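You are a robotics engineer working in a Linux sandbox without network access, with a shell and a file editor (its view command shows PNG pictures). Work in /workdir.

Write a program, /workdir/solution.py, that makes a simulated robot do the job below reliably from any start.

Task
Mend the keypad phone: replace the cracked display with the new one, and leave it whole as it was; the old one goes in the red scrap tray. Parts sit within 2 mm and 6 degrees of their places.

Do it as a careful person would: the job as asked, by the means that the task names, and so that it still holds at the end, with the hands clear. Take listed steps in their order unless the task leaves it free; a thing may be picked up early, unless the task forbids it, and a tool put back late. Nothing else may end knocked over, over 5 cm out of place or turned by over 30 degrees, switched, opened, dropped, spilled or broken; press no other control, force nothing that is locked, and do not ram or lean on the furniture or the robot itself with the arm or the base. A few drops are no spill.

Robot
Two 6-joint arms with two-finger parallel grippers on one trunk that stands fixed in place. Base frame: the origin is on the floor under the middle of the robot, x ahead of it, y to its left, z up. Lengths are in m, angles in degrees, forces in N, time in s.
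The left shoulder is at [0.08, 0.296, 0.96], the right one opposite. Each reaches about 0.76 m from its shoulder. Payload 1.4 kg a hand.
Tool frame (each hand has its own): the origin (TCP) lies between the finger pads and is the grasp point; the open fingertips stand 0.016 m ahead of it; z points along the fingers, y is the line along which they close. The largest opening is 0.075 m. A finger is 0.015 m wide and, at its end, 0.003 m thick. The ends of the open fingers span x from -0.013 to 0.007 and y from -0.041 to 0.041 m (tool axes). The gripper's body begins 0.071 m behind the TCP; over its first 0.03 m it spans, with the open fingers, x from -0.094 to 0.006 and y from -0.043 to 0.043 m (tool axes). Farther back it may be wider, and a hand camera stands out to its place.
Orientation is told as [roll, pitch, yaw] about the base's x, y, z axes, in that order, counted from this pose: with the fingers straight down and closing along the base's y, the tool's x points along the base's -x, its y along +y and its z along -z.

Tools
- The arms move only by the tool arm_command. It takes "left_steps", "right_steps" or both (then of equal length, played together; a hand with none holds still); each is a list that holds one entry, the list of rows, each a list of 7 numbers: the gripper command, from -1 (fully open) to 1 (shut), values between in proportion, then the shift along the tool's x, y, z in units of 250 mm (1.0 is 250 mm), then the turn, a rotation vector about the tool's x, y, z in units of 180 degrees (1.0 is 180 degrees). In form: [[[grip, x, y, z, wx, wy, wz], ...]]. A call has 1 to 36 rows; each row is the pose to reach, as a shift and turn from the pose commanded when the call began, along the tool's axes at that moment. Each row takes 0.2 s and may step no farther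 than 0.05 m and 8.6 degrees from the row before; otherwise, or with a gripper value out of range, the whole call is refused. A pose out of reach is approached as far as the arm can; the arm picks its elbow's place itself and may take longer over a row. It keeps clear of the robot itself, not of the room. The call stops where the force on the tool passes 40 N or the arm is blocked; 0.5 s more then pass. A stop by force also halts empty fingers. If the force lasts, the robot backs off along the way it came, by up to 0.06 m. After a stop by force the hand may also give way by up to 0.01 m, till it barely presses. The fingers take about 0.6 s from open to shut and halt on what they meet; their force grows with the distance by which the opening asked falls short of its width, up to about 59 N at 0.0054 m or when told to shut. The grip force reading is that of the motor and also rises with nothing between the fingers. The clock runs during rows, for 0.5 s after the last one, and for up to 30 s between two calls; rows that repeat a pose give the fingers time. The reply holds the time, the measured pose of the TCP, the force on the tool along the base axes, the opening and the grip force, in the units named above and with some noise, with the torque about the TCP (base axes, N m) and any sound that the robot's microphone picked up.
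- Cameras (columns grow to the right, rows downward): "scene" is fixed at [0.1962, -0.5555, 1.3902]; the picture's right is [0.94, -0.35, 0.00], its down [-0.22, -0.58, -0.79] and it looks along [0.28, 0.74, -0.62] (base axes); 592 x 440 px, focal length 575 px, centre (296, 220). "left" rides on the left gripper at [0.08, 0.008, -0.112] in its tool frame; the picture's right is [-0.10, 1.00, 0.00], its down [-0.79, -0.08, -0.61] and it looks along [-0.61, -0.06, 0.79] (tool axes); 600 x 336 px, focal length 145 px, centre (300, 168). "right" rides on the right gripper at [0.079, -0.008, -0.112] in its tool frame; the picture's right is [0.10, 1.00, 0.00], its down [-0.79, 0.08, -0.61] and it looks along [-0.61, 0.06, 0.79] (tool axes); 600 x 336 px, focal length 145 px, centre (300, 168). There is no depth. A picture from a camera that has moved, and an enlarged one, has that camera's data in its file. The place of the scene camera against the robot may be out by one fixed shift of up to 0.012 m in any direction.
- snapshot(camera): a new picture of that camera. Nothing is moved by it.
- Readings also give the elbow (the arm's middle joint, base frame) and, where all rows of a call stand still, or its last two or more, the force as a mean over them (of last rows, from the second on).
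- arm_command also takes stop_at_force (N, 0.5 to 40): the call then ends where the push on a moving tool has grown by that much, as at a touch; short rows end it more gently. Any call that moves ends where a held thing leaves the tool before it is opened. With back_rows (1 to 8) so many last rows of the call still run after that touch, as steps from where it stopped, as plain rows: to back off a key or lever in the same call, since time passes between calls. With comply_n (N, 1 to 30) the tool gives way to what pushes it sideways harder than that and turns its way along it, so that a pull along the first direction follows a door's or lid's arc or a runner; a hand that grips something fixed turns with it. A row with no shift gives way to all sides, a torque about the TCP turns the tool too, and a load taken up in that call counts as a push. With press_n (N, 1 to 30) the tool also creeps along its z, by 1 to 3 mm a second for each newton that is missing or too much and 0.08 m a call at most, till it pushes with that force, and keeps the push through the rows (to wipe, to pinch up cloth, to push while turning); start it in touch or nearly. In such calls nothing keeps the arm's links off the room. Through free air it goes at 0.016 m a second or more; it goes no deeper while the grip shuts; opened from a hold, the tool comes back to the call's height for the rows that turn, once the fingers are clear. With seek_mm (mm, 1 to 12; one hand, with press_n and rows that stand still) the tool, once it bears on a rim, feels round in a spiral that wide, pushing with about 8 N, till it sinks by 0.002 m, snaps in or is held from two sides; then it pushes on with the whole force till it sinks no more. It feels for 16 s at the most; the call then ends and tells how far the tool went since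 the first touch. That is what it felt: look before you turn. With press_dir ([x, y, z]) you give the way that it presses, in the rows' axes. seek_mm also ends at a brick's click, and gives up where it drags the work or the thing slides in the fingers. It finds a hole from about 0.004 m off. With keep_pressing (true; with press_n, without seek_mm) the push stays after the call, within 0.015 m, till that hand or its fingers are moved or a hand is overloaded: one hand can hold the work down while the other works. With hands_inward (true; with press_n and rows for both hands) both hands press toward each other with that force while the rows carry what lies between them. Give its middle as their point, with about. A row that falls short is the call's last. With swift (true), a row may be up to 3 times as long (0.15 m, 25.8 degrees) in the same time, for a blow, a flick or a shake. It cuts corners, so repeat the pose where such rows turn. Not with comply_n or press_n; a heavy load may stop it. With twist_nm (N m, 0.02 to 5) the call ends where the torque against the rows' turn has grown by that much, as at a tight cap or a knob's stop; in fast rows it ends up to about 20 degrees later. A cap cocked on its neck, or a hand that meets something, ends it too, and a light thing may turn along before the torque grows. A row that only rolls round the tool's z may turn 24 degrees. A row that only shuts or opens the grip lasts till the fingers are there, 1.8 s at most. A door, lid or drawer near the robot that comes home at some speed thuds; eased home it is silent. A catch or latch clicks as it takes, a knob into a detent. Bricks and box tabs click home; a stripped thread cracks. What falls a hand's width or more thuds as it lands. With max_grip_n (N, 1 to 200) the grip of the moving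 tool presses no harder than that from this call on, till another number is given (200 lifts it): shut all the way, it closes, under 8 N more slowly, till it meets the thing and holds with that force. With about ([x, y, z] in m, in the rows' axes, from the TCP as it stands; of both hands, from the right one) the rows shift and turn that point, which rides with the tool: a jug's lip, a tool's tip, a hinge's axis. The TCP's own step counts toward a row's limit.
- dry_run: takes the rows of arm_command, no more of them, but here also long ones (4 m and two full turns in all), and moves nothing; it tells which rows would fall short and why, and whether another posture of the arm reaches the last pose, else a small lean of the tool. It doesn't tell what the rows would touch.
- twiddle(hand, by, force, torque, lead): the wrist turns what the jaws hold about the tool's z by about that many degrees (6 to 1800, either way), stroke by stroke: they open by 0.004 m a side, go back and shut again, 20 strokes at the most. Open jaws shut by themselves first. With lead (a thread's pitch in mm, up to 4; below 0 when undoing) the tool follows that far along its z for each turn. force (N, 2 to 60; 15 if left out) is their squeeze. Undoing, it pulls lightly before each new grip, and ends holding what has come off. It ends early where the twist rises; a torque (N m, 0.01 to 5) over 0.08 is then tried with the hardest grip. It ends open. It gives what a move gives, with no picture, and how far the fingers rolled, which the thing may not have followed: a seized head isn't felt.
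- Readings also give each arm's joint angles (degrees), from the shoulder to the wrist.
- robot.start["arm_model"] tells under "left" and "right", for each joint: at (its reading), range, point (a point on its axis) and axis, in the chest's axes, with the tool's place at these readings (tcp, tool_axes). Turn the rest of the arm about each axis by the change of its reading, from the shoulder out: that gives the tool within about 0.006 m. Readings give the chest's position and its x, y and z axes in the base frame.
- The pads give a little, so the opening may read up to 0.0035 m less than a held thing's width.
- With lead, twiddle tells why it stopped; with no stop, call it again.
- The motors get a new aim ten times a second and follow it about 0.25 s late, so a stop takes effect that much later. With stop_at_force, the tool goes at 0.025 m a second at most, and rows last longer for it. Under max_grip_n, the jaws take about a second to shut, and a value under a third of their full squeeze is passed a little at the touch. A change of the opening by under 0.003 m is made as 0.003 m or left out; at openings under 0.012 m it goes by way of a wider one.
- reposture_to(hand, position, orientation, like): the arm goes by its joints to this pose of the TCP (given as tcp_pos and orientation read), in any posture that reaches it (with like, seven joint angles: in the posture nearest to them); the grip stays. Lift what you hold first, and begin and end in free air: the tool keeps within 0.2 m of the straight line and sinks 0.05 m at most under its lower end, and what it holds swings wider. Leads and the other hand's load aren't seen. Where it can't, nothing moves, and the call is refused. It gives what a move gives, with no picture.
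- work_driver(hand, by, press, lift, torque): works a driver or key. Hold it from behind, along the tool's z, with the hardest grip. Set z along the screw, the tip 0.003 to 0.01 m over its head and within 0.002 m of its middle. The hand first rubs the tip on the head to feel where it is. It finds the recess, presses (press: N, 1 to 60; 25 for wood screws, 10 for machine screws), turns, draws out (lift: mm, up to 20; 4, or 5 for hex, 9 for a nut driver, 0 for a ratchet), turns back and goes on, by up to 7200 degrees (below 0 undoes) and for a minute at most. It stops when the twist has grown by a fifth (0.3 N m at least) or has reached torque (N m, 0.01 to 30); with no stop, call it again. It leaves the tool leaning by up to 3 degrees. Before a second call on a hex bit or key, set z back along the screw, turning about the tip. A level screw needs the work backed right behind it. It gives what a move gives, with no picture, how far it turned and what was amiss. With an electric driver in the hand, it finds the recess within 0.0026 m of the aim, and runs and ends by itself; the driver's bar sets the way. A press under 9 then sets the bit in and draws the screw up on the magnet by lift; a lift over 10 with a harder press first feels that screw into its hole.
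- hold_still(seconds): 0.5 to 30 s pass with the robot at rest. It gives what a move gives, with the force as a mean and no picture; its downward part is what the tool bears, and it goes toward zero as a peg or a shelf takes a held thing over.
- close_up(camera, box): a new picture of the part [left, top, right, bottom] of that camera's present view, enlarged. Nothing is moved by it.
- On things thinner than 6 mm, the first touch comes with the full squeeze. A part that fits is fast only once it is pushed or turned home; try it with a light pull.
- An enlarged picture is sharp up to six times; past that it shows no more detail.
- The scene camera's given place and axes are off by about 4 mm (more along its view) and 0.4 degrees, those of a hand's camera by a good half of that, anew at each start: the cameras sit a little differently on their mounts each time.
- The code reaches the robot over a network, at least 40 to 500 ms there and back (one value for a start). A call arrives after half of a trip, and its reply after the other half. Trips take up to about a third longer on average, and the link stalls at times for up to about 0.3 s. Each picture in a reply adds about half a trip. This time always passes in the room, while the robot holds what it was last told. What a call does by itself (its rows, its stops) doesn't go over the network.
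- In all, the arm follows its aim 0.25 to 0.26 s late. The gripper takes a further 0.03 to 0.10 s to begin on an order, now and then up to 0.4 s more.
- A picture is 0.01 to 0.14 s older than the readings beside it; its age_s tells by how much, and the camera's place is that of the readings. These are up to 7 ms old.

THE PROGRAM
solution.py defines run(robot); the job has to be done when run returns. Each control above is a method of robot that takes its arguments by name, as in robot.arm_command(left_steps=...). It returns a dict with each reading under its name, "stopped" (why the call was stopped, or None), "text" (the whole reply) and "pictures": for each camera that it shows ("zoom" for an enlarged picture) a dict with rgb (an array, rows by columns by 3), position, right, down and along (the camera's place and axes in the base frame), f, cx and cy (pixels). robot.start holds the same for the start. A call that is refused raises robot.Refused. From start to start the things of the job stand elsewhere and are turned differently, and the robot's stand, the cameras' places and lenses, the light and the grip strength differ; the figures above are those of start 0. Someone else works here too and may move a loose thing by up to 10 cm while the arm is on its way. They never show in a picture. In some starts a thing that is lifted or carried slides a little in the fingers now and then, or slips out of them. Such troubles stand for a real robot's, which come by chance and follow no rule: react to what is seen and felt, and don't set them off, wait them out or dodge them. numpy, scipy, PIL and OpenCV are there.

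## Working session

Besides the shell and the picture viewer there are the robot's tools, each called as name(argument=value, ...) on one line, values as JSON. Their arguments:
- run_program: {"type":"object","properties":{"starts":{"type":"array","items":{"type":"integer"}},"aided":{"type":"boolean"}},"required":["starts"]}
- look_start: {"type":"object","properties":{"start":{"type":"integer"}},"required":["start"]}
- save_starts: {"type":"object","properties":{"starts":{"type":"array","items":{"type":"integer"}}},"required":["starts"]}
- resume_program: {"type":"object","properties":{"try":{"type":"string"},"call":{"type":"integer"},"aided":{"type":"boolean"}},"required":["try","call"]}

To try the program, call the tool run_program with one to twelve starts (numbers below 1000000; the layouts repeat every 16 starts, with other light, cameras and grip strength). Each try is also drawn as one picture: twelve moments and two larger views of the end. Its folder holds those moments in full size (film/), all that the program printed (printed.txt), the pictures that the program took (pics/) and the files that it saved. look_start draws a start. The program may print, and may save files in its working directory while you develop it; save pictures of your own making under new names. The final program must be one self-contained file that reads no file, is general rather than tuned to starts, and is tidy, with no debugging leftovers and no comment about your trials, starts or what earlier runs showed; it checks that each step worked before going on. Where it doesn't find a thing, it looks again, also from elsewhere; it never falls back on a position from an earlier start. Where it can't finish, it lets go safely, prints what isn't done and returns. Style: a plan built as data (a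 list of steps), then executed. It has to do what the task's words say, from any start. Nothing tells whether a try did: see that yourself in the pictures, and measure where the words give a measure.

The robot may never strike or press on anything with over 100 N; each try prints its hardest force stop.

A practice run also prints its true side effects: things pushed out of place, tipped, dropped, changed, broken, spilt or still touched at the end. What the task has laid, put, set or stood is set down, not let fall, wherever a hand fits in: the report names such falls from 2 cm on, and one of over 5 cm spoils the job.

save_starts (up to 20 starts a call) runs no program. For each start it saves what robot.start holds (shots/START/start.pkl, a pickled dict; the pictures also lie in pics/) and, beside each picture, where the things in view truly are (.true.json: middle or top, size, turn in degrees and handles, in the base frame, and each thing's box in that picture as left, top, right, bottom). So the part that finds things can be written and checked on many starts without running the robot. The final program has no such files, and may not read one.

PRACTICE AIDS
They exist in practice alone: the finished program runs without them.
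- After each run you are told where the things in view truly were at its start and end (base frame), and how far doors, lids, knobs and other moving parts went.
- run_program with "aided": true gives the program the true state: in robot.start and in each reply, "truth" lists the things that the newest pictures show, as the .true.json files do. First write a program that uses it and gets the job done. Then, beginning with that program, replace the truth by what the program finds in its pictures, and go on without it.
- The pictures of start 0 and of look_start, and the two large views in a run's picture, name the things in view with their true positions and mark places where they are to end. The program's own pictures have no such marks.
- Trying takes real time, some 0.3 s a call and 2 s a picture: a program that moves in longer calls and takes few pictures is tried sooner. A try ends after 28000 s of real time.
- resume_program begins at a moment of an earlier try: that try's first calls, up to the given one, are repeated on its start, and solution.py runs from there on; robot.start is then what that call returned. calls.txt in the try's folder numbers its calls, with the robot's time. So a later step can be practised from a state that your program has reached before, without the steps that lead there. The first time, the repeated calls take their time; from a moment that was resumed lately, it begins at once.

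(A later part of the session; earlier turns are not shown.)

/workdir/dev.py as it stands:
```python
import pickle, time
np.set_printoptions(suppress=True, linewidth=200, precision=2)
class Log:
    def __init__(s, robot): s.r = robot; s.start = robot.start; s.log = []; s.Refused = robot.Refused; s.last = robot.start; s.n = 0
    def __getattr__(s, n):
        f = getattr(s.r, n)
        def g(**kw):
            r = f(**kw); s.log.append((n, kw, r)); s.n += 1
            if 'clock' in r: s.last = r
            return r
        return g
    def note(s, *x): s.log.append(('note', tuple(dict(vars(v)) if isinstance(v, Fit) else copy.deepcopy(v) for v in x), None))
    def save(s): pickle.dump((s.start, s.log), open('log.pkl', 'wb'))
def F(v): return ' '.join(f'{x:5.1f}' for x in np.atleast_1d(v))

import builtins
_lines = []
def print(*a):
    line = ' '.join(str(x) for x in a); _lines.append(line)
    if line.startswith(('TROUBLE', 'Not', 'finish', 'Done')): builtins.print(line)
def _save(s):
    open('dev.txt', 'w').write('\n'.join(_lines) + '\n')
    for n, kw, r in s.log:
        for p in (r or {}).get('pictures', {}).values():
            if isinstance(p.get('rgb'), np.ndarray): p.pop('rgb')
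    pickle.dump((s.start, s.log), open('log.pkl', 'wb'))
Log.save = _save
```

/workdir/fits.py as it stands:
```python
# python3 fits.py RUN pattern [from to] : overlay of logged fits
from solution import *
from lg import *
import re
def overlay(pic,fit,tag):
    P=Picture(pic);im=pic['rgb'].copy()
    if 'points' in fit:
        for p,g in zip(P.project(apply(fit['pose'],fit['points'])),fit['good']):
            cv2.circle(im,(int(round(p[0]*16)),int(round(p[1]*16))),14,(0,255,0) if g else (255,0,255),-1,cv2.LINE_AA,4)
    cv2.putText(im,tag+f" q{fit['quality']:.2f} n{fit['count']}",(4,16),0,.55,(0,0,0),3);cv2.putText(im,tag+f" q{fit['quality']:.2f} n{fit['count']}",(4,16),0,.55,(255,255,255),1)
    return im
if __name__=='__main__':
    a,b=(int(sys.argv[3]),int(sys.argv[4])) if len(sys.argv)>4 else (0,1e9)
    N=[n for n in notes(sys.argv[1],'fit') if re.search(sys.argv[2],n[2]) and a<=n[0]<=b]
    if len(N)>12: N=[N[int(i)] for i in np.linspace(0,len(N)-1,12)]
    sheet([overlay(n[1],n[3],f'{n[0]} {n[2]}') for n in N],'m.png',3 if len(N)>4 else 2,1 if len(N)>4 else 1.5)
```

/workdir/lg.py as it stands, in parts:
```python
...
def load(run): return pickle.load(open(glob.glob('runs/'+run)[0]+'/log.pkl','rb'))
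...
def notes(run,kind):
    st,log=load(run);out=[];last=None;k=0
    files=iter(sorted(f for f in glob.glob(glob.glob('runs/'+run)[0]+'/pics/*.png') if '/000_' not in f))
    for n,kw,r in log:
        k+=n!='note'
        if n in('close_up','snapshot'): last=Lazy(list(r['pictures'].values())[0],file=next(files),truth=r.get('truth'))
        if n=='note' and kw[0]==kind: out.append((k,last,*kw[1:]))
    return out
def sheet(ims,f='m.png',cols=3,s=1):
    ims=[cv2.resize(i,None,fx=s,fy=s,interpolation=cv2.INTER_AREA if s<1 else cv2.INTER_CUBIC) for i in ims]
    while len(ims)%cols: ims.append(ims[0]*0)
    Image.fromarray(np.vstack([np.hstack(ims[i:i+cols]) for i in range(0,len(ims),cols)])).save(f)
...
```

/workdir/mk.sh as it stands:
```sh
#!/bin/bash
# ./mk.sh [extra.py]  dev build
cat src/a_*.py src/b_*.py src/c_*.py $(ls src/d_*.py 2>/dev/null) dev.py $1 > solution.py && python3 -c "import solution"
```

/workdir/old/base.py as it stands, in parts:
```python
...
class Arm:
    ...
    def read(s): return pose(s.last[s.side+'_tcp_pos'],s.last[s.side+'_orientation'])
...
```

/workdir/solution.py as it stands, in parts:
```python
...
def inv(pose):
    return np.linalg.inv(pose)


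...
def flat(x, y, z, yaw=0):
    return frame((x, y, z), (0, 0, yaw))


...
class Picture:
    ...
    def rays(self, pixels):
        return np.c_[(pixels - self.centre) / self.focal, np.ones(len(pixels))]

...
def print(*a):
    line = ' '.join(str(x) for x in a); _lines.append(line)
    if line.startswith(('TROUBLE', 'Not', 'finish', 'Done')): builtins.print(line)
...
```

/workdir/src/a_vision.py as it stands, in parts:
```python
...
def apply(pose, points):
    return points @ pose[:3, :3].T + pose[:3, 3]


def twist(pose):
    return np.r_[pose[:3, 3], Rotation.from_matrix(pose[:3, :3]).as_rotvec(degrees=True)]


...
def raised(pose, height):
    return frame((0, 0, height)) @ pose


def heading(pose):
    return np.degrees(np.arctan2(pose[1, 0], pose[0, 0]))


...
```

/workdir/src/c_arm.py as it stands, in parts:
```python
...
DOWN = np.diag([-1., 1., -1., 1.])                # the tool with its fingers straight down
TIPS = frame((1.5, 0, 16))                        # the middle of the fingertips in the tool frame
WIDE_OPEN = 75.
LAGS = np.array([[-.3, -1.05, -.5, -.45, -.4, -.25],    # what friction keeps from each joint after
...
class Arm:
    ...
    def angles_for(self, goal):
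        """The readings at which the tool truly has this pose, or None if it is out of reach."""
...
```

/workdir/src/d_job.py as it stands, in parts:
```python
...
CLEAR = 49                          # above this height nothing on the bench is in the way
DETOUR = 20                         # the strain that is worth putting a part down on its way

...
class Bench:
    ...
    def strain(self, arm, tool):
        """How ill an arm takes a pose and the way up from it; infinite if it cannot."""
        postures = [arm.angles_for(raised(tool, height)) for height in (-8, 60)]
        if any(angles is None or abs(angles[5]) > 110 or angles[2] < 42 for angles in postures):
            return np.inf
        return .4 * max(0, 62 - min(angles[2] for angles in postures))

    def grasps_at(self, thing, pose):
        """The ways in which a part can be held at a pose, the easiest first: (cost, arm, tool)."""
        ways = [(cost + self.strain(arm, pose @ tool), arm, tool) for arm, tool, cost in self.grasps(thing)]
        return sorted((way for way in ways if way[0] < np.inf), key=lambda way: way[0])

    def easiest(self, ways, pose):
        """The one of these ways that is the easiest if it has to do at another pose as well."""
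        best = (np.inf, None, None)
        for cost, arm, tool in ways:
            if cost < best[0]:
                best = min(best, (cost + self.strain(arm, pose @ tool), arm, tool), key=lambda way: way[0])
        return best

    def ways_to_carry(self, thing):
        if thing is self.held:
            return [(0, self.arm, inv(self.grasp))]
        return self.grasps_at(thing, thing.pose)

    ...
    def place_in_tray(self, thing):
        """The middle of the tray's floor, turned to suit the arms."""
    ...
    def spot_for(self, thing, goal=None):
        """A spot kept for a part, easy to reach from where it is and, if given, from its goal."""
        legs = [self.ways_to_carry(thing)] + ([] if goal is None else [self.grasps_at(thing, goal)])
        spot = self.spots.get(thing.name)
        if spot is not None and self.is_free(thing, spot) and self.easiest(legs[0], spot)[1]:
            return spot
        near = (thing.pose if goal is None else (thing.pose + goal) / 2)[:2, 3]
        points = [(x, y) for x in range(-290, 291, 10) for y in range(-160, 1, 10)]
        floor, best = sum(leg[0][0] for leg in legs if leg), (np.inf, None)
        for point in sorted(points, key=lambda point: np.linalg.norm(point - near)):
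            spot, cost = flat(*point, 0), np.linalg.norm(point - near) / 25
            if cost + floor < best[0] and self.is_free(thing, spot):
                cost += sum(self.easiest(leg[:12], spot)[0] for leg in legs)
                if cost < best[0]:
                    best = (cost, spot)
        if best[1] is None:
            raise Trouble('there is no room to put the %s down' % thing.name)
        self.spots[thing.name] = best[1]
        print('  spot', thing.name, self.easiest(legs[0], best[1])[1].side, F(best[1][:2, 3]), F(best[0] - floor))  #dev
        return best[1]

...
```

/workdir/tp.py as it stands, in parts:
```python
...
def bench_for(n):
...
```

```bash
cd /workdir; python3 - <<'E'
from solution import *
from builtins import print
import pickle
st=pickle.load(open('shots/0/start.pkl','rb'));P=Picture(st['pictures']['scene']);J=inv(flat(500,135,740,-90))@P.pose
def ray(u,v): return J[:3,:3]@P.rays(np.array([[u,v]]))[0]
o=J[:3,3]
A=[o-ray(*p)*o[2]/ray(*p)[2] for p in((335,197),(460,355))];print(A)
r=ray(419,57);print(o+r*(A[0][0]-o[0])/r[0])
E
```

```text
[array([-120.86,   81.32,    0.  ]), array([287.39,  94.3 ,   0.  ])]
[-120.86  226.11  259.23]
```

```bash
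cd /workdir; python3 - <<'E'
p='src/d_job.py';s=open(p).read()
s=s.replace('''DETOUR = 20 ''','''BEHIND = 70                         # behind this line the leaflet stands and leans back
DETOUR = 20 ''')
s=s.replace('''        postures = [arm.angles_for(raised(tool, height)) for height in (-8, 60)]
''','''        if (apply(tool, HAND) @ [0, 1, -.5]).max() > BEHIND:
            return np.inf
        postures = [arm.angles_for(raised(tool, height)) for height in (-8, 60)]
''')
s=s.replace('''        points = [(x, y) for x in range(-290, 291, 10) for y in range(-160, 1, 10)]
''','''        points = itertools.product(range(-290, 291, 10), range(-160, 1, 10), (0,) if goal is None else (90, 0))
''')
s=s.replace('''        for point in sorted(points, key=lambda point: np.linalg.norm(point - near)):
            spot, cost = flat(*point, 0), np.linalg.norm(point - near) / 25
''','''        for x, y, yaw in sorted(points, key=lambda point: np.linalg.norm(point[:2] - near)):
            spot, cost = flat(x, y, 0, yaw), np.linalg.norm((x, y) - near) / 25
''')
s=s.replace("F(best[1][:2, 3]), F(best[0] - floor))","F(best[1][:2, 3]), round(heading(best[1])), F(best[0] - floor))")
open(p,'w').write(s)
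p='src/c_arm.py';s=open(p).read()
s=s.replace('''WIDE_OPEN = 75.''','''HAND = np.array([[-94, -43, -71], [-94, 43, -71], [95, 0, -112]])     # its outermost points
WIDE_OPEN = 75.''')
open(p,'w').write(s)
E
./mk.sh; python3 tp.py | cut -c1-170
```

```text
0 [500. 135.] 34 cracked L 140 -120 90 6.2 | cover L 0 -90 0 3.6 | bottom L -90 -120 0 7.5 | keypad L -140 -110 0 7.9 | top L -190 -120 0 7.3 | retainer L -250 0 0 9.0
1 [400.  85.] 7 cracked L 120 -50 0 2.5 | cover L 60 -130 0 5.7 | bottom L 150 -130 0 6.5 | keypad L -120 0 0 5.8 | top L -170 0 0 4.7 | retainer L -150 -90 0 6.2
2 [400.  85.] 7 cracked L 120 -50 0 2.5 | cover L 0 -90 0 3.6 | bottom L 90 -130 0 5.4 | keypad L -120 0 0 5.8 | top L -170 0 0 4.7 | retainer L -230 0 0 8.2
3 [400.  35.] 3 cover L 0 -90 0 3.6 | bottom R 120 0 0 2.7 | keypad L 100 -90 0 4.7 | top L -120 0 0 2.7 | retainer L -180 0 0 6.2
4 [500.  35.] 27 cracked L 60 -90 0 7.9 | cover L -30 -90 0 3.8 | bottom R 120 0 0 2.7 | keypad L 110 -90 0 5.0 | top L -120 -100 0 4.8 | retainer L -180 -90 0 7.2
5 [450. -15.] 4 cover R 0 -90 0 3.6 | bottom R 120 0 0 2.7 | keypad R 100 -90 0 4.7 | top L -120 0 0 2.7 | retainer L -110 -90 0 5.0
6 [500. 135.] 34 cracked L 140 -120 90 6.2 | cover L -160 0 0 6.4 | bottom L 10 -100 0 4.4 | keypad L -200 -80 0 9.6 | top L 60 -100 0 6.0 | retainer L -210 -160 0 9.8
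7 [400.  35.] 3 cover L 0 -90 0 3.6 | bottom R 120 0 0 2.7 | keypad L 100 -90 0 4.7 | top L -120 0 0 2.7 | retainer L -110 -90 0 5.0
8 [450.  85.] 12 cracked L 90 -70 90 3.7 | cover L 30 -140 0 5.7 | bottom L 150 -80 0 5.1 | keypad L -120 0 0 5.8 | top L -170 0 0 4.7 | retainer L -200 -90 0 7.9
9 [400.  35.] 3 cover L 0 -90 0 3.6 | bottom R 120 0 0 2.7 | keypad L 100 -90 0 4.8 | top L -120 0 0 2.7 | retainer L -110 -90 0 5.0
10 [500. 135.] 30 cracked L 140 -120 90 6.2 | cover L -160 0 0 6.4 | bottom L 10 -100 0 4.4 | keypad L -200 -80 0 9.6 | top L -40 -100 0 4.0 | retainer L 70 -90 0 6.2
11 [450.  35.] 16 cracked L 70 -90 90 5.0 | cover L -160 0 0 6.4 | bottom R 120 0 0 2.7 | keypad L 0 -80 0 3.4 | top L -50 -100 0 4.0 | retainer L 10 -160 0 6.5
12 [550. 135.] 57 cracked L 200 -140 0 26.8 | cover L 0 -90 0 3.6 | bottom L -120 -10 0 6.9 | keypad L -100 -100 0 6.4 | top L -150 -110 0 5.9 | retainer L -210 -100 0 8.
13 [450. -65.] 4 cover R 0 -90 0 3.6 | bottom R 120 0 0 2.7 | keypad R 100 -90 0 4.7 | top L -90 -100 0 4.3 | retainer R 180 0 0 8.2
14 [400.  85.] 6 cracked L 120 -50 0 2.5 | cover L 0 -90 0 3.6 | bottom L 90 -130 0 5.4 | keypad L -120 0 0 5.8 | top L -250 0 0 7.9 | retainer L -180 0 0 6.2
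15 [450. -15.] 4 cover R 10 -90 0 3.6 | bottom R 120 0 0 2.7 | keypad R 110 -90 0 5.0 | top L -120 0 0 2.7 | retainer L -180 0 0 6.2
```

```bash
cd /workdir; python3 - <<'E'
from tp import *
b,c=bench_for(12);T=b.things;o=T['cracked display']
pl=b.place_in_tray(o);print(heading(pl))
for yaw in range(0,180,30):
    print(yaw,[(round(c,1),a.side[0],F(twist(t@DOWN)[3:])) for c,a,t in b.grasps_at(o,flat(300,20,4,yaw))[:2]])
L=[b.ways_to_carry(o),b.grasps_at(o,pl)]
for sp in(flat(140,-120,0,90),flat(100,-140,0,90),flat(140,-160,0,45)): print([b.easiest(l,sp)[0] for l in L])
E
```

```text
29.999999999999996
0 [(np.float64(25.0), 'r', '  0.0  15.0   0.0'), (np.float64(45.0), 'r', ' 54.1  -0.0 171.7')]
30 [(np.float64(20.9), 'r', '-15.7   0.0 179.3'), (np.float64(24.8), 'r', '-23.5   0.0 178.5')]
60 [(np.float64(27.1), 'r', '  0.0 -20.0   0.0'), (np.float64(28.3), 'r', '  0.0 -25.0   0.0')]
90 [(np.float64(24.1), 'r', '  0.0 -20.0   0.0'), (np.float64(25.1), 'r', '  0.0 -15.0   0.0')]
120 [(np.float64(24.2), 'r', '  0.0 -20.0   0.0'), (np.float64(25.1), 'r', '  0.0 -15.0   0.0')]
150 [(np.float64(27.1), 'r', '  0.0 -20.0   0.0'), (np.float64(28.4), 'r', '  0.0 -25.0   0.0')]
[np.float64(26.79474547278084), np.float64(40.90288929046197)]
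[np.float64(26.79474547278084), np.float64(40.90288929046197)]
[np.float64(26.79474547278084), np.float64(20.865359547571288)]
```

```bash
cd /workdir; python3 - <<'E'
p='src/d_job.py';s=open(p).read()
s=s.replace('''        points = itertools.product(range(-290, 291, 10), range(-160, 1, 10), (0,) if goal is None else (90, 0))
''','''        step, yaws = (10, [0]) if goal is None else (20, [0, 45, -45, 90])
        points = itertools.product(range(-280, 281, step), range(-160, 1, step), yaws)
''')
open(p,'w').write(s)
E
./mk.sh; python3 tp.py | cut -c1-170 | grep cracked
```

```text
0 [500. 135.] 18 cracked L 100 -100 45 5.7 | cover L -10 -90 0 3.6 | bottom L -100 -120 0 7.8 | keypad L -150 -110 0 8.3 | top L -240 0 0 7.5 | retainer L -210 -120 0 8.9
1 [400.  85.] 4 cracked L 140 -20 -45 1.6 | cover L 60 -110 0 5.0 | bottom L 150 -110 0 5.9 | keypad L -120 0 0 5.8 | top L -170 0 0 4.7 | retainer L -150 -90 0 6.2
2 [400.  85.] 4 cracked L 140 -20 -45 1.6 | cover L 0 -90 0 3.6 | bottom L 90 -110 0 4.6 | keypad L -120 0 0 5.8 | top L -170 0 0 4.7 | retainer L 150 -100 0 8.0
4 [500.  35.] 11 cracked L 80 -120 -45 5.7 | cover L -30 -90 0 3.8 | bottom R 120 0 0 2.7 | keypad L 150 -110 0 6.7 | top L -120 -100 0 4.8 | retainer L -180 -90 0 7.2
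6 [500. 135.] 19 cracked L 100 -100 45 5.7 | cover L -160 0 0 6.4 | bottom L 10 -100 0 4.4 | keypad L -200 -80 0 9.6 | top L -250 0 0 7.9 | retainer L -210 -160 0 9.8
8 [450.  85.] 9 cracked L 140 -80 -45 3.6 | cover L 30 -90 0 3.8 | bottom L -120 0 0 6.9 | keypad L 130 -160 0 7.7 | top L -170 0 0 4.7 | retainer L -200 -90 0 7.9
10 [500. 135.] 19 cracked L 100 -100 45 5.7 | cover L -160 0 0 6.4 | bottom L 10 -100 0 4.4 | keypad L -200 -80 0 9.6 | top L -40 -100 0 4.0 | retainer L -210 -160 0 9.8
11 [450.  35.] 9 cracked L 100 -100 -45 4.7 | cover L -10 -90 0 3.6 | bottom R 120 0 0 2.7 | keypad L -120 0 0 5.8 | top L -170 0 0 4.7 | retainer L -230 0 0 8.2
12 [550. 135.] 26 cracked L 200 -160 -45 12.2 | cover L 0 -90 0 3.6 | bottom L -120 -10 0 6.9 | keypad L -100 -100 0 6.4 | top L -150 -110 0 5.9 | retainer L -210 -100 0 
14 [400.  85.] 4 cracked L 140 -20 -45 1.6 | cover L 0 -90 0 3.6 | bottom L 90 -110 0 4.6 | keypad L -120 0 0 5.8 | top L -250 0 0 7.9 | retainer L -180 0 0 6.2
```

run_program(starts=[48,52,53,60,61,65,67,75])

```text
start 48: the program ran to its end; ended at 1282 s after 801 calls; force stops 0; side effects: kp display is still touched; picture: runs/029_start48/film.png
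truly, at the start (base frame, m): new display middle [0.478, 0.289, 0.755], turned -99.0 degrees; keypad middle [0.5, 0.11, 0.775], turned -90.0 degrees; keypad phone body middle [0.5, 0.135, 0.766], turned -90.0 degrees; blue front cover middle [0.5, 0.135, 0.774], turned -90.0 degrees; yellow guard middle [0.5, 0.188, 0.773], turned -90.0 degrees; yellow guard middle [0.5, 0.082, 0.773], turned -90.0 degrees; cracked display middle [0.5, 0.159, 0.771], turned -90.0 degrees; red scrap tray inside top [0.52, -0.165, 0.744], turned -90.0 degrees; display rest board middle [0.478, 0.289, 0.746], turned -103.0 degrees; red scrap tray middle [0.52, -0.165, 0.751], turned -90.0 degrees
truly, at the end (base frame, m): new display middle [0.5, 0.159, 0.776], turned -90.0 degrees; keypad middle [0.39, 0.275, 0.745], turned -90.0 degrees; keypad phone body middle [0.5, 0.135, 0.766], turned -90.0 degrees; steel retainer middle [0.481, 0.38, 0.743], turned -90.0 degrees; blue front cover middle [0.413, 0.124, 0.744], turned -90.0 degrees; yellow guard middle [0.382, 0.324, 0.747], turned -91.0 degrees; yellow guard middle [0.383, 0.225, 0.747], turned -90.0 degrees; cracked display middle [0.519, -0.165, 0.746], turned -90.0 degrees; red scrap tray inside top [0.52, -0.165, 0.744], turned -90.0 degrees; display rest board middle [0.478, 0.289, 0.746], turned -103.0 degrees; phone repair leaflet middle [0.696, 0.065, 0.873], turned -90.0 degrees; aluminium plunger middle [0.396, -0.491, 0.781], turned -90.0 degrees; aluminium plunger middle [0.396, -0.543, 0.781], turned -90.0 degrees; aluminium plunger middle [0.452, -0.543, 0.781], turned -90.0 degrees; red scrap tray middle [0.52, -0.165, 0.751], turned -90.0 degrees; cartridge board middle [0.48, -0.515, 0.749], turned -90.0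 degrees
TROUBLE 232 the cracked display slipped out of the fingers
TROUBLE 428 the new display would not go into its seat
TROUBLE 549 the new display would not go into its seat
TROUBLE 619 the new display would not go into its seat
TROUBLE 710 the new display would not go into its seat
TROUBLE 801 the new display would not go into its seat

start 52: the program ran to its end; ended at 1657 s after 1107 calls; force stops 0; side effects: kp keys is still touched; picture: runs/029_start52/film.png
truly, at the start (base frame, m): new display middle [0.509, 0.215, 0.755], turned -119.0 degrees; keypad middle [0.5, 0.01, 0.775], turned -90.0 degrees; keypad phone body middle [0.5, 0.035, 0.766], turned -90.0 degrees; blue front cover middle [0.5, 0.035, 0.774], turned -90.0 degrees; yellow guard middle [0.5, 0.088, 0.773], turned -90.0 degrees; yellow guard middle [0.5, -0.018, 0.773], turned -90.0 degrees; cracked display middle [0.5, 0.059, 0.771], turned -90.0 degrees; red scrap tray inside top [0.52, -0.265, 0.744], turned -90.0 degrees; red scrap tray middle [0.52, -0.265, 0.751], turned -90.0 degrees; display rest board middle [0.509, 0.215, 0.746], turned -123.0 degrees
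truly, at the end (base frame, m): new display middle [0.5, 0.059, 0.771], turned -90.0 degrees; keypad middle [0.503, 0.01, 0.781], turned -90.0 degrees; keypad phone body middle [0.5, 0.035, 0.766], turned -90.0 degrees; steel retainer middle [0.5, 0.054, 0.772], turned -90.0 degrees; blue front cover middle [0.413, 0.084, 0.744], turned -90.0 degrees; yellow guard middle [0.351, 0.166, 0.747], turned -87.0 degrees; yellow guard middle [0.5, -0.084, 0.747], turned -90.0 degrees; cracked display middle [0.52, -0.268, 0.746], turned -90.0 degrees; red scrap tray inside top [0.52, -0.265, 0.744], turned -90.0 degrees; phone repair leaflet middle [0.688, 0.001, 0.873], turned -90.0 degrees; display rest board middle [0.509, 0.215, 0.746], turned -123.0 degrees; red scrap tray middle [0.52, -0.265, 0.751], turned -90.0 degrees; aluminium plunger middle [0.396, -0.591, 0.781], turned -90.0 degrees; aluminium plunger middle [0.452, -0.591, 0.781], turned -90.0 degrees; aluminium plunger middle [0.396, -0.643, 0.781], turned -90.0 degrees; green cartridge middle [0.508, -0.591, 0.789], turned -90.0 degrees
TROUBLE 163 the fingers missed the retainer
TROUBLE 455 the retainer would not go into its seat
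TROUBLE 710 the keypad would not go into its seat
TROUBLE 814 the keypad would not go into its seat
TROUBLE 919 the keypad would not go into its seat
TROUBLE 1018 the keypad would not go into its seat
TROUBLE 1107 the keypad would not go into its seat

start 53: the program ran to its end; ended at 867 s after 676 calls; force stops 0; side effects: kp display is still touched; picture: runs/029_start53/film.png
truly, at the start (base frame, m): new display middle [0.389, 0.213, 0.755], turned -91.0 degrees; keypad middle [0.45, -0.04, 0.775], turned -90.0 degrees; keypad phone body middle [0.45, -0.015, 0.766], turned -90.0 degrees; blue front cover middle [0.45, -0.015, 0.774], turned -90.0 degrees; yellow guard middle [0.45, 0.038, 0.773], turned -90.0 degrees; yellow guard middle [0.45, -0.068, 0.773], turned -90.0 degrees; cracked display middle [0.45, 0.009, 0.771], turned -90.0 degrees; red scrap tray inside top [0.47, -0.315, 0.744], turned -90.0 degrees; red scrap tray middle [0.47, -0.315, 0.751], turned -90.0 degrees; phone repair leaflet middle [0.612, -0.005, 0.873], turned -92.0 degrees; display rest board middle [0.389, 0.213, 0.746], turned -95.0 degrees
truly, at the end (base frame, m): new display middle [0.452, 0.008, 0.775], turned -90.0 degrees; keypad middle [0.36, -0.115, 0.745], turned -90.0 degrees; keypad phone body middle [0.45, -0.015, 0.766], turned -90.0 degrees; steel retainer middle [0.362, 0.09, 0.743], turned -90.0 degrees; blue front cover middle [0.361, -0.015, 0.744], turned -90.0 degrees; yellow guard middle [0.45, 0.105, 0.747], turned -89.0 degrees; yellow guard middle [0.45, -0.134, 0.747], turned -90.0 degrees; cracked display middle [0.469, -0.318, 0.746], turned -90.0 degrees; red scrap tray inside top [0.47, -0.315, 0.744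], turned -90.0 degrees; phone repair leaflet middle [0.612, -0.005, 0.873], turned -92.0 degrees; display rest board middle [0.389, 0.213, 0.746], turned -95.0 degrees; red scrap tray middle [0.47, -0.315, 0.751], turned -90.0 degrees; aluminium plunger middle [0.346, -0.641, 0.781], turned -90.0 degrees; aluminium plunger middle [0.402, -0.641, 0.781], turned -90.0 degrees; green cartridge middle [0.458, -0.641, 0.789], turned -90.0 degrees; aluminium plunger middle [0.346, -0.693, 0.781], turned -90.0 degrees
TROUBLE 298 the new display would not go into its seat
TROUBLE 410 the new display would not go into its seat
TROUBLE 486 the new display would not go into its seat
TROUBLE 585 the new display would not go into its seat
TROUBLE 676 the new display would not go into its seat

start 60: the program ran to its end; ended at 168 s after 72 calls; force stops 0; side effects: none; picture: runs/029_start60/film.png
truly, at the start (base frame, m): new display middle [0.538, 0.374, 0.755], turned -86.0 degrees; keypad middle [0.55, 0.11, 0.775], turned -90.0 degrees; keypad phone body middle [0.55, 0.135, 0.766], turned -90.0 degrees; blue front cover middle [0.55, 0.135, 0.774], turned -90.0 degrees; yellow guard middle [0.55, 0.188, 0.773], turned -90.0 degrees; yellow guard middle [0.55, 0.082, 0.773], turned -90.0 degrees; cracked display middle [0.55, 0.159, 0.771], turned -90.0 degrees; red scrap tray inside top [0.57, -0.165, 0.744], turned -90.0 degrees; display rest board middle [0.538, 0.374, 0.746], turned -90.0 degrees; red scrap tray middle [0.57, -0.165, 0.751], turned -90.0 degrees
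truly, at the end (base frame, m): new display middle [0.538, 0.374, 0.755], turned -86.0 degrees; keypad middle [0.55, 0.11, 0.775], turned -90.0 degrees; keypad phone body middle [0.55, 0.135, 0.766], turned -90.0 degrees; steel retainer middle [0.55, 0.155, 0.772], turned -90.0 degrees; blue front cover middle [0.55, 0.135, 0.774], turned -90.0 degrees; yellow guard middle [0.55, 0.188, 0.773], turned -90.0 degrees; yellow guard middle [0.55, 0.082, 0.773], turned -90.0 degrees; cracked display middle [0.55, 0.159, 0.771], turned -90.0 degrees; red scrap tray inside top [0.57, -0.165, 0.744], turned -90.0 degrees; display rest board middle [0.538, 0.374, 0.746], turned -90.0 degrees; aluminium plunger middle [0.446, -0.491, 0.781], turned -90.0 degrees; phone repair leaflet middle [0.727, 0.186, 0.873], turned -94.0 degrees; aluminium plunger middle [0.446, -0.543, 0.781], turned -90.0 degrees; aluminium plunger middle [0.502, -0.491, 0.781], turned -90.0 degrees; aluminium plunger middle [0.502, -0.543, 0.781], turned -90.0 degrees; green cartridge middle [0.558, -0.491, 0.789], turned -90.0 degrees
TROUBLE 28 there is no room to put the bottom guard down
TROUBLE 39 there is no room to put the bottom guard down
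TROUBLE 50 there is no room to put the bottom guard down
TROUBLE 61 there is no room to put the bottom guard down
TROUBLE 72 there is no room to put the bottom guard down

start 61: the program ran to its end; ended at 850 s after 728 calls; force stops 0; side effects: kp display is still touched; picture: runs/029_start61/film.png
truly, at the start (base frame, m): new display middle [0.406, 0.118, 0.755], turned -91.0 degrees; keypad middle [0.45, -0.09, 0.775], turned -90.0 degrees; keypad phone body middle [0.45, -0.065, 0.766], turned -90.0 degrees; blue front cover middle [0.45, -0.065, 0.774], turned -90.0 degrees; yellow guard middle [0.45, -0.012, 0.773], turned -90.0 degrees; yellow guard middle [0.45, -0.118, 0.773], turned -90.0 degrees; cracked display middle [0.45, -0.041, 0.771], turned -90.0 degrees; red scrap tray inside top [0.47, -0.365, 0.744], turned -90.0 degrees; display rest board middle [0.406, 0.118, 0.746], turned -95.0 degrees; red scrap tray middle [0.47, -0.365, 0.751], turned -90.0 degrees; phone repair leaflet middle [0.635, -0.049, 0.873], turned -90.0 degrees
truly, at the end (base frame, m): new display middle [0.452, -0.043, 0.777], turned -90.0 degrees; keypad middle [0.361, -0.164, 0.745], turned -90.0 degrees; keypad phone body middle [0.45, -0.065, 0.766], turned -90.0 degrees; steel retainer middle [0.291, 0.077, 0.743], turned -90.0 degrees; blue front cover middle [0.361, -0.067, 0.744], turned -90.0 degrees; yellow guard middle [0.351, 0.027, 0.747], turned -90.0 degrees; yellow guard middle [0.451, -0.184, 0.747], turned -90.0 degrees; cracked display middle [0.47, -0.366, 0.746], turned -90.0 degrees; red scrap tray inside top [0.47, -0.365, 0.744], turned -90.0 degrees; display rest board middle [0.406, 0.118, 0.746], turned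 -95.0 degrees; phone repair leaflet middle [0.635, -0.049, 0.873], turned -90.0 degrees; red scrap tray middle [0.47, -0.365, 0.751], turned -90.0 degrees; aluminium plunger middle [0.346, -0.691, 0.781], turned -90.0 degrees; aluminium plunger middle [0.402, -0.691, 0.781], turned -90.0 degrees; green cartridge middle [0.458, -0.691, 0.789], turned -90.0 degrees; aluminium plunger middle [0.346, -0.743, 0.781], turned -90.0 degrees
TROUBLE 196 the fingers missed the cracked display
TROUBLE 342 the new display would not go into its seat
TROUBLE 445 the new display would not go into its seat
TROUBLE 571 the new display would not go into its seat
TROUBLE 658 the new display would not go into its seat
TROUBLE 728 the new display would not go into its seat

start 65: the program ran to its end; ended at 608 s after 374 calls; force stops 0; side effects: none; picture: runs/029_start65/film.png
truly, at the start (base frame, m): new display middle [0.291, 0.145, 0.755], turned -80.0 degrees; keypad middle [0.4, 0.06, 0.775], turned -90.0 degrees; keypad phone body middle [0.4, 0.085, 0.766], turned -90.0 degrees; steel retainer middle [0.4, 0.105, 0.772], turned -90.0 degrees; blue front cover middle [0.4, 0.085, 0.774], turned -90.0 degrees; yellow guard middle [0.4, 0.138, 0.773], turned -90.0 degrees; yellow guard middle [0.4, 0.032, 0.773], turned -90.0 degrees; cracked display middle [0.4, 0.109, 0.771], turned -90.0 degrees; red scrap tray inside top [0.42, -0.215, 0.744], turned -90.0 degrees; display rest board middle [0.291, 0.145, 0.746], turned -84.0 degrees; phone repair leaflet middle [0.58, 0.083, 0.873], turned -94.0 degrees; red scrap tray middle [0.42, -0.215, 0.751], turned -90.0 degrees
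truly, at the end (base frame, m): new display middle [0.4, 0.109, 0.771], turned -90.0 degrees; keypad middle [0.401, 0.205, 0.745], turned -90.0 degrees; keypad phone body middle [0.4, 0.085, 0.766], turned -90.0 degrees; steel retainer middle [0.311, 0.23, 0.743], turned -90.0 degrees; blue front cover middle [0.401, 0.355, 0.744], turned -90.0 degrees; yellow guard middle [0.401, 0.256, 0.747], turned -89.0 degrees; yellow guard middle [0.31, -0.072, 0.747], turned -90.0 degrees; cracked display middle [0.421, -0.216, 0.746], turned -90.0 degrees; red scrap tray inside top [0.42, -0.215, 0.744], turned -90.0 degrees; display rest board middle [0.291, 0.145, 0.746], turned -84.0 degrees; phone repair leaflet middle [0.58, 0.083, 0.873], turned -94.0 degrees; aluminium plunger middle [0.296, -0.541, 0.781], turned -90.0 degrees; aluminium plunger middle [0.352, -0.541, 0.781], turned -90.0 degrees; green cartridge middle [0.408, -0.541, 0.789], turned -90.0 degrees; aluminium plunger middle [0.296, -0.593, 0.781], turned -90.0 degrees; red scrap tray middle [0.42, -0.215, 0.751], turned -90.0 degrees
TROUBLE 323 the new display did not go home
TROUBLE 334 the fingers missed the new display
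TROUBLE 347 the fingers missed the new display
TROUBLE 360 the fingers missed the new display
TROUBLE 374 the fingers missed the new display

start 67: the program ran to its end; ended at 776 s after 640 calls; force stops 0; side effects: kp display is still touched; picture: runs/029_start67/film.png
truly, at the start (base frame, m): new display middle [0.274, 0.233, 0.755], turned -69.0 degrees; keypad middle [0.4, 0.01, 0.775], turned -90.0 degrees; keypad phone body middle [0.4, 0.035, 0.766], turned -90.0 degrees; blue front cover middle [0.4, 0.035, 0.774], turned -90.0 degrees; yellow guard middle [0.4, 0.088, 0.773], turned -90.0 degrees; yellow guard middle [0.4, -0.018, 0.773], turned -90.0 degrees; cracked display middle [0.4, 0.059, 0.771], turned -90.0 degrees; red scrap tray inside top [0.42, -0.265, 0.744], turned -90.0 degrees; display rest board middle [0.274, 0.233, 0.746], turned -73.0 degrees; red scrap tray middle [0.42, -0.265, 0.751], turned -90.0 degrees; phone repair leaflet middle [0.557, 0.075, 0.873], turned -89.0 degrees
truly, at the end (base frame, m): new display middle [0.402, 0.058, 0.776], turned -90.0 degrees; keypad middle [0.3, -0.064, 0.745], turned -90.0 degrees; keypad phone body middle [0.4, 0.035, 0.766], turned -90.0 degrees; steel retainer middle [0.399, 0.21, 0.743], turned -90.0 degrees; blue front cover middle [0.31, 0.036, 0.744], turned -90.0 degrees; yellow guard middle [0.399, 0.156, 0.747], turned -90.0 degrees; yellow guard middle [0.398, -0.087, 0.747], turned -90.0 degrees; cracked display middle [0.421, -0.268, 0.746], turned -90.0 degrees; red scrap tray inside top [0.42, -0.265, 0.744], turned -90.0 degrees; phone repair leaflet middle [0.557, 0.075, 0.873], turned -89.0 degrees; display rest board middle [0.274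, 0.233, 0.746], turned -73.0 degrees; red scrap tray middle [0.42, -0.265, 0.751], turned -90.0 degrees; aluminium plunger middle [0.296, -0.591, 0.781], turned -90.0 degrees; aluminium plunger middle [0.352, -0.591, 0.781], turned -90.0 degrees; green cartridge middle [0.408, -0.591, 0.789], turned -90.0 degrees; aluminium plunger middle [0.296, -0.643, 0.781], turned -90.0 degrees
TROUBLE 296 the new display would not go into its seat
TROUBLE 392 the new display would not go into its seat
TROUBLE 466 the new display would not go into its seat
TROUBLE 546 the new display would not go into its seat
TROUBLE 640 the new display would not go into its seat

start 75: the program ran to its end; ended at 912 s after 687 calls; force stops 0; side effects: kp display is still touched; picture: runs/029_start75/film.png
truly, at the start (base frame, m): new display middle [0.344, 0.187, 0.755], turned -89.0 degrees; keypad middle [0.45, 0.01, 0.775], turned -90.0 degrees; keypad phone body middle [0.45, 0.035, 0.766], turned -90.0 degrees; blue front cover middle [0.45, 0.035, 0.774], turned -90.0 degrees; yellow guard middle [0.45, 0.088, 0.773], turned -90.0 degrees; yellow guard middle [0.45, -0.018, 0.773], turned -90.0 degrees; cracked display middle [0.45, 0.059, 0.771], turned -90.0 degrees; red scrap tray inside top [0.47, -0.265, 0.744], turned -90.0 degrees; display rest board middle [0.344, 0.187, 0.746], turned -93.0 degrees; red scrap tray middle [0.47, -0.265, 0.751], turned -90.0 degrees; phone repair leaflet middle [0.628, 0.09, 0.873], turned -84.0 degrees
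truly, at the end (base frame, m): new display middle [0.451, 0.058, 0.775], turned -90.0 degrees; keypad middle [0.452, 0.155, 0.745], turned -90.0 degrees; keypad phone body middle [0.45, 0.035, 0.766], turned -90.0 degrees; steel retainer middle [0.452, 0.259, 0.743], turned -90.0 degrees; blue front cover middle [0.362, 0.045, 0.744], turned -90.0 degrees; yellow guard middle [0.453, 0.205, 0.747], turned -88.0 degrees; yellow guard middle [0.449, -0.084, 0.747], turned -90.0 degrees; cracked display middle [0.469, -0.266, 0.746], turned -90.0 degrees; red scrap tray inside top [0.47, -0.265, 0.744], turned -90.0 degrees; phone repair leaflet middle [0.628, 0.09, 0.873], turned -84.0 degrees; display rest board middle [0.344, 0.187, 0.746], turned -93.0 degrees; aluminium plunger middle [0.346, -0.591, 0.781], turned -90.0 degrees; red scrap tray middle [0.47, -0.265, 0.751], turned -90.0 degrees; aluminium plunger middle [0.402, -0.591, 0.781], turned -90.0 degrees; green cartridge middle [0.458, -0.591, 0.789], turned -90.0 degrees; aluminium plunger middle [0.346, -0.643, 0.781], turned -90.0 degrees
TROUBLE 334 the new display would not go into its seat
TROUBLE 417 the new display would not go into its seat
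TROUBLE 503 the new display would not go into its seat
TROUBLE 602 the new display would not go into its seat
TROUBLE 687 the new display would not go into its seat
```

```bash
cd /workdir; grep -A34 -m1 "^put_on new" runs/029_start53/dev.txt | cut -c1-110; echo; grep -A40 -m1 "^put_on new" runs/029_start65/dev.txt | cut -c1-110
```

```text
put_on new display 199 285.8 36
  carry new display left   0.0 -10.0   0.0  18.2
     try  -0.3  -1.5  -1.2  -0.5  -0.1   0.3
     try   0.3   0.5   0.5  -0.1  -0.1   0.2
     at    0.5   1.1   0.5  -0.0  -0.3   0.1 1.0
   grip  32.1   0.7   1.3   0.6   0.1  -0.3   0.1
   pull  -2.1 16 
   held  -0.2  -0.1   0.4   0.0   0.8   0.1 0.99
     try   1.0  -0.3   1.1  -0.2  -0.1   0.1
     at    0.6  -0.1   0.8  -0.2   0.0   0.1 0.86
    press 6 3  -4.4   3.6   0.4 
   offered   1.7   1.3   4.8   0.1  -0.1   0.0 0.82 0.92
     try  -0.6  -0.4  -2.6   0.1  -0.1   0.1
     at   -0.9  -0.5  -2.9   0.0  -0.0   0.2 0.84
     try   1.5   2.4   5.8   0.2  -0.1   0.1
     try  -1.6  -2.2  -0.5  -0.4   0.3   0.0
     try  -0.2  -0.4   0.5  -0.2   0.2   0.0
     at    0.1  -0.3   0.5  -0.1   0.2   0.0 0.86
    press 6 3  -1.4   0.0   0.7 
   offered   1.2   1.0   3.9   0.2  -0.1   0.1 0.85 0.91
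     try  -0.1   0.2   1.2   0.1   0.0   0.1
     at    0.1   0.3   1.3   0.1  -0.0   0.1 0.84
    press 6 3   0.3  -0.4   1.2 
   offered   1.3   1.9   4.0   0.5  -0.3   0.1 0.84 0.9
     try   1.4   2.2   4.2   0.5  -0.3   0.1
     try  -0.8  -0.8  -1.2  -0.3   0.3  -0.1
     at   -0.3  -0.6  -0.7  -0.3   0.3  -0.1 0.85
    press 6 3  -5.4   3.7   0.5 
   offered   1.2   1.2   3.3   0.1  -0.1  -0.0 0.84 0.9
     try   0.2  -0.0   1.4  -0.0   0.0   0.0
     at    0.2  -0.0   1.4  -0.0   0.1   0.0 0.83
    press 6 3   0.0  -0.2   0.6 
   offered   1.9   2.3   6.3   0.4  -0.4   0.0 0.84 0.93
     try   0.6   0.5  -0.2  -0.1  -0.1  -0.0
     at    0.6   0.5  -0.1  -0.0  -0.0  -0.0 0.84

put_on new display 241 396.4 43
  carry new display left   0.0   0.0   0.0   3.0
     try   0.1  -0.1   1.0  -0.4   0.3  -0.0
     at    0.2   0.2   1.0  -0.3   0.3   0.1 1.0
     try   0.3   0.3  -0.0  -0.1   0.1   0.0
     at    0.1   0.3  -0.0  -0.0   0.0   0.1 1.0
   grip  32.1   0.4   0.6  -0.0   0.0  -0.0   0.0
   pull  -2.0 11 
   held   0.4  -0.1  -0.2  -0.0   0.1   0.0 0.96
     try   0.1   1.2   1.7  -0.1   0.2   0.2
     at    0.3   0.9   1.2  -0.2  -0.1   0.1 0.8
     try  -0.2  -1.1  -0.5  -0.1  -0.0  -0.1
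     at   -0.4  -0.9  -0.6  -0.1   0.1  -0.0 0.79
    press 6 3   0.8  -0.9   0.6 
   offered   1.0   1.1   1.7   0.2  -0.3  -0.1 0.81 0.97
     try  -0.0   0.1   0.0  -0.1   0.0   0.1
     at   -0.0  -0.6   0.0  -0.2  -0.1   0.1 0.8
    press 6 3  -0.2  -1.2   0.8 
   offered   2.7   3.1   1.8   0.5  -0.7   0.1 0.8 0.95
     try   0.2  -0.1   0.4  -0.1   0.0   0.0
     at    0.3   0.0   0.8  -0.0  -0.2   0.0 0.81
    press 6 3   1.9  -2.5  -0.2 
   offered   2.2   2.8   1.9   0.5  -0.5   0.1 0.79 0.92
     try   0.7   0.2   0.8   0.1  -0.2   0.0
     at    0.9   1.0   0.8   0.2  -0.4   0.1 0.8
     try  -0.0  -1.0  -1.5  -0.1  -0.1   0.0
     at   -0.1  -0.6  -1.3  -0.1  -0.0   0.1 0.8
    press 6 3  -0.6   0.1  -0.2 
   offered   1.3   1.5   0.3   0.3  -0.3  -0.0 0.83 0.86
     try  -0.2  -0.5  -0.3  -0.2   0.1   0.0
     at    0.4  -0.4   0.1  -0.1  -0.1  -0.0 0.78
    press 6 3  -1.0   1.0   0.6 
   offered   1.6   1.2   1.6   0.1  -0.3  -0.0 0.82 0.92
     try  -0.4  -0.6  -0.8  -0.0   0.0  -0.0
     at   -0.3  -0.4  -1.2   0.0   0.0  -0.0 0.81
    press 8 3  -2.2  -2.8  11.1 
   offered   0.4  -0.0  -0.8  -0.9  -0.2  -0.1 0.79 0.97
   on phone   0.6  -0.1  -1.3  -0.6  -0.1  -0.1 0.96
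TROUBLE 323 the new display did not go home
put_on new display 323 528.1 51
  carry new display left   0.0   0.0   0.0   0.0
```

```bash
cd /workdir; python3 lg.py 029_start53 212 262 | cut -c1-150 | head -44
```

```text
212 arm_ l 1 | [0.3878, 0.2161, 0.7701] [-2.7, -8.8, -89.1] [-1.6, 0.3, 0.3] 0.0505  
214 arm_ l 7 max_grip_n=20 | [0.3882, 0.2162, 0.7702] [-2.6, -8.9, -89.1] [-1.5, 0.7, -0.2] 0.0321  
215 arm_ l 2 | [0.3865, 0.2167, 0.7709] [-3.1, -8.7, -89.0] [-0.4, 1.2, -1.3] 0.0321  
216 arm_ l 2 | [0.3851, 0.2167, 0.7737] [-3.4, -8.6, -89.1] [-0.2, 0.4, -2.1] 0.0321  
217 arm_ l 2 | [0.386, 0.2165, 0.7791] [-3.1, -8.7, -89.1] [0.8, -1.0, -0.8] 0.0321  
218 arm_ l 4 | [0.3867, 0.2164, 0.8065] [-2.6, -8.8, -89.2] [0.5, 0.2, -1.5] 0.0321  
220 arm_ l 13 | [0.4489, 0.0131, 0.8073] [-2.3, -8.7, -88.2] [-5.4, 3.4, 1.5] 0.0321  
222 arm_ l 3 | [0.4498, 0.0124, 0.7985] [-1.9, -8.6, -88.1] [0.6, 0.0, 1.2] 0.0321  
224 arm_ l 4 | [0.4495, 0.0118, 0.793] [-1.8, -8.6, -88.2] [1.2, 1.0, 0.3] 0.0321  
225 arm_ l 1 | [0.4498, 0.0116, 0.7941] [-1.9, -8.8, -88.1] [-2.4, 2.5, -1.8] 0.0321  
227 arm_ l 3 press_n=6 | [0.451, 0.0099, 0.7932] [-1.5, -9.0, -88.2] [-4.4, 3.6, 0.4] 0.0321  
228 repo l 0 | [0.4513, 0.0113, 0.7934] [-1.6, -9.0, -88.1] [-4.4, 5.1, -0.5] 0.0321  
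230 arm_ l 3 | [0.4506, 0.0146, 0.7969] [-1.8, -8.7, -87.9] [1.9, -1.7, -1.4] 0.0321  
232 arm_ l 3 | [0.4506, 0.0147, 0.791] [-1.8, -8.9, -87.9] [3.1, -3.2, 0.7] 0.0321  
233 arm_ l 1 | [0.451, 0.0146, 0.7906] [-1.7, -8.9, -87.9] [4.6, -3.5, -0.9] 0.0321  
235 arm_ l 4 | [0.4511, 0.0119, 0.8] [-1.7, -8.9, -88.2] [3.3, -2.8, -0.9] 0.0321  
236 arm_ l 4 | [0.4513, 0.011, 0.7963] [-1.5, -9.0, -88.3] [0.3, -0.5, 1.6] 0.0321  
237 arm_ l 1 | [0.4525, 0.0107, 0.7994] [-1.5, -9.0, -88.2] [-4.8, 2.7, -0.3] 0.0321  
238 arm_ l 3 | [0.4484, 0.0133, 0.7978] [-2.0, -8.7, -88.2] [5.0, -4.0, -0.3] 0.0321  
239 arm_ l 4 | [0.4479, 0.0131, 0.7922] [-2.1, -8.6, -88.2] [-0.6, 1.5, 0.9] 0.0321  
240 arm_ l 1 | [0.4487, 0.0146, 0.7931] [-2.1, -8.6, -88.0] [3.1, -2.5, -0.9] 0.0321  
241 arm_ l 3 | [0.4495, 0.0127, 0.7991] [-1.8, -8.8, -88.2] [2.7, -1.7, -1.6] 0.0321  
242 arm_ l 4 | [0.4492, 0.0118, 0.7935] [-2.0, -8.7, -88.3] [-1.0, 0.7, 0.9] 0.0321  
243 arm_ l 1 | [0.45, 0.0122, 0.7941] [-1.8, -8.7, -88.2] [1.0, -1.5, -0.2] 0.0321  
245 arm_ l 3 press_n=6 | [0.4507, 0.0112, 0.7916] [-1.6, -9.0, -88.2] [-1.4, 0.0, 0.7] 0.0321  
246 repo l 0 | [0.4507, 0.011, 0.7927] [-1.6, -9.0, -88.3] [-3.5, 2.0, -1.0] 0.0321  
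248 arm_ l 3 | [0.4504, 0.0138, 0.7983] [-1.8, -8.9, -88.0] [2.3, -0.9, -1.6] 0.0321  
250 arm_ l 4 | [0.4512, 0.0137, 0.7938] [-1.8, -8.9, -88.0] [-1.5, 0.6, 1.4] 0.0321  
251 arm_ l 1 | [0.4514, 0.0138, 0.7945] [-1.7, -8.9, -88.0] [1.0, -1.0, -0.2] 0.0321  
253 arm_ l 3 press_n=6 | [0.453, 0.012, 0.7924] [-1.2, -9.3, -88.1] [0.3, -0.4, 1.2] 0.0321  
254 repo l 0 | [0.4524, 0.0122, 0.7924] [-1.3, -9.2, -88.1] [-2.9, 2.3, -0.9] 0.0321  
256 arm_ l 3 | [0.4505, 0.0137, 0.7974] [-1.8, -9.0, -88.0] [4.1, -3.1, -1.6] 0.0321  
258 arm_ l 3 | [0.453, 0.0111, 0.7975] [-1.2, -9.4, -88.1] [-3.3, 3.5, -0.3] 0.0321  
259 arm_ l 1 | [0.453, 0.0115, 0.7976] [-1.2, -9.3, -88.1] [-3.4, 2.1, -0.6] 0.0321  
260 arm_ l 3 | [0.449, 0.014, 0.7972] [-2.1, -8.8, -88.3] [2.9, -1.9, 0.2] 0.0321  
261 arm_ l 4 | [0.4499, 0.0132, 0.7914] [-2.0, -8.9, -88.2] [0.3, -0.7, 1.6] 0.0321  
262 arm_ l 1 | [0.4499, 0.0133, 0.7922] [-2.1, -8.7, -88.2] [-4.6, 3.2, -0.3] 0.0321  
```

```bash
cd /workdir; cat > t11.py <<'E'
from lg import *
import glob
A=[];G=[]
for run in sorted(glob.glob('runs/029*')+glob.glob('runs/028*')):
    N=notes(run[5:],'send')
    for i,n in enumerate(N):
        k,_,side,before,aimed,after,aim2,rows,opt,w,f=n
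        if rows==1 and not opt and i and N[i-1][0]==k-1: A.append(np.r_[aimed-before,aim2-before,after-before,N[i-1][5]-N[i-1][3]])
        if np.abs(aim2-aimed).max()<.02 and 'press_n' not in opt and rows>=4: G.append(np.r_[aimed-before,after-before])
A=np.array(A);G=np.array(G);print(len(A),len(G))
print('lag before',A[:,:6].mean(0),A[:,:6].std(0));print('new aim',A[:,6:12].mean(0));print('moved',A[:,12:18].mean(0),A[:,12:18].std(0))
for j in range(6):
    o=[]
    for a,b in((-9,-.6),(-.6,-.3),(-.3,-.1),(-.1,.1),(.1,.3),(.3,.6),(.6,9)):
        m=(A[:,j]>a)&(A[:,j]<=b)
        o.append('%3d %5.2f %4.2f'%(m.sum(),A[m,12+j].mean(),A[m,12+j].std()) if m.sum()>3 else ' '*14)
    print('J',j+1,*o,sep='|')
print('grip',G[:,:6].mean(0),G[:,6:].mean(0),G[:,6:].std(0))
E
python3 t11.py
```

```text
833 218
lag before [ 0.02  0.76  0.34 -0.67 -0.    0.01] [0.18 0.56 0.39 0.44 0.37 0.26]
new aim [-0.02 -0.08 -0.14 -0.01  0.    0.  ]
moved [-0.02 -0.04 -0.07  0.17 -0.   -0.01] [0.09 0.07 0.15 0.15 0.07 0.13]
J|1|              | 20  0.08 0.07|241  0.05 0.06|231 -0.02 0.08|314 -0.08 0.07| 27 -0.13 0.09|              
J|2| 53  0.05 0.04|              |              |  4  0.05 0.04|              | 68 -0.03 0.05|704 -0.05 0.06
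J|3| 17 -0.01 0.13| 30 -0.03 0.14| 54 -0.08 0.10| 90 -0.09 0.16|166 -0.08 0.11|282 -0.07 0.14|194 -0.07 0.20
J|4|430  0.19 0.16|243  0.17 0.14| 98  0.14 0.13| 43  0.15 0.14| 15  0.05 0.21|              |              
J|5| 29  0.11 0.08|230  0.05 0.05| 97  0.04 0.05|101 -0.00 0.04|111 -0.05 0.05|258 -0.05 0.05|  7 -0.07 0.04
J|6|              |108  0.01 0.04|197  0.02 0.04|186 -0.01 0.04|221 -0.03 0.04|119 -0.00 0.32|              
grip [-0.   -0.03 -0.09 -0.17 -0.01  0.  ] [-0.    0.   -0.02 -0.07 -0.01 -0.  ] [0.07 0.04 0.11 0.18 0.07 0.05]
```

```bash
cd /workdir; python3 - <<'E'
from fits import *
from builtins import print
N=[n for n in notes('029_start65','fit') if 316<=n[0]<=332]
for n in N: print(n[0],n[2],F(twist(inv(n[4])@n[3]['pose'])),round(n[3]['quality'],2),n[3]['count'])
sheet([overlay(n[1],n[3],f'{n[0]} {n[2]}') for n in N[2:6]],'m.png',2,1.5)
E
```

```text
316 jig  -0.1  -0.2   0.5  -0.1  -0.0   0.0 0.81 336
316 held new display   0.0  -0.0  -0.1  -0.0  -0.0   0.0 0.92 110
319 jig  -1.4   0.4  -1.4   0.1   0.2   0.1 0.79 295
319 held new display   0.1  -0.0  -0.0  -0.0  -0.2   0.0 0.97 91
323 jig  -0.2  -0.3   1.2  -0.0   0.3  -0.0 0.74 438
323 on phone new display  -0.2  -0.3  -0.7   0.3   0.2   0.0 0.96 81
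327 jig   0.6   0.3   0.1   0.0   0.1  -0.0 0.75 451
327 on phone new display   0.1   0.0  -0.5   0.2  -0.0   0.0 0.91 69
329 jig   0.7  -0.4  -0.7   0.0   0.1  -0.0 0.76 447
329 on phone new display   0.2  -0.1  -0.0   0.1  -0.2   0.0 0.97 86
332 jig  -0.2  -0.0   0.1  -0.1   0.0   0.1 0.7 401
332 on phone new display  -0.2   0.1   0.4   0.0  -0.0   0.0 0.98 91
```

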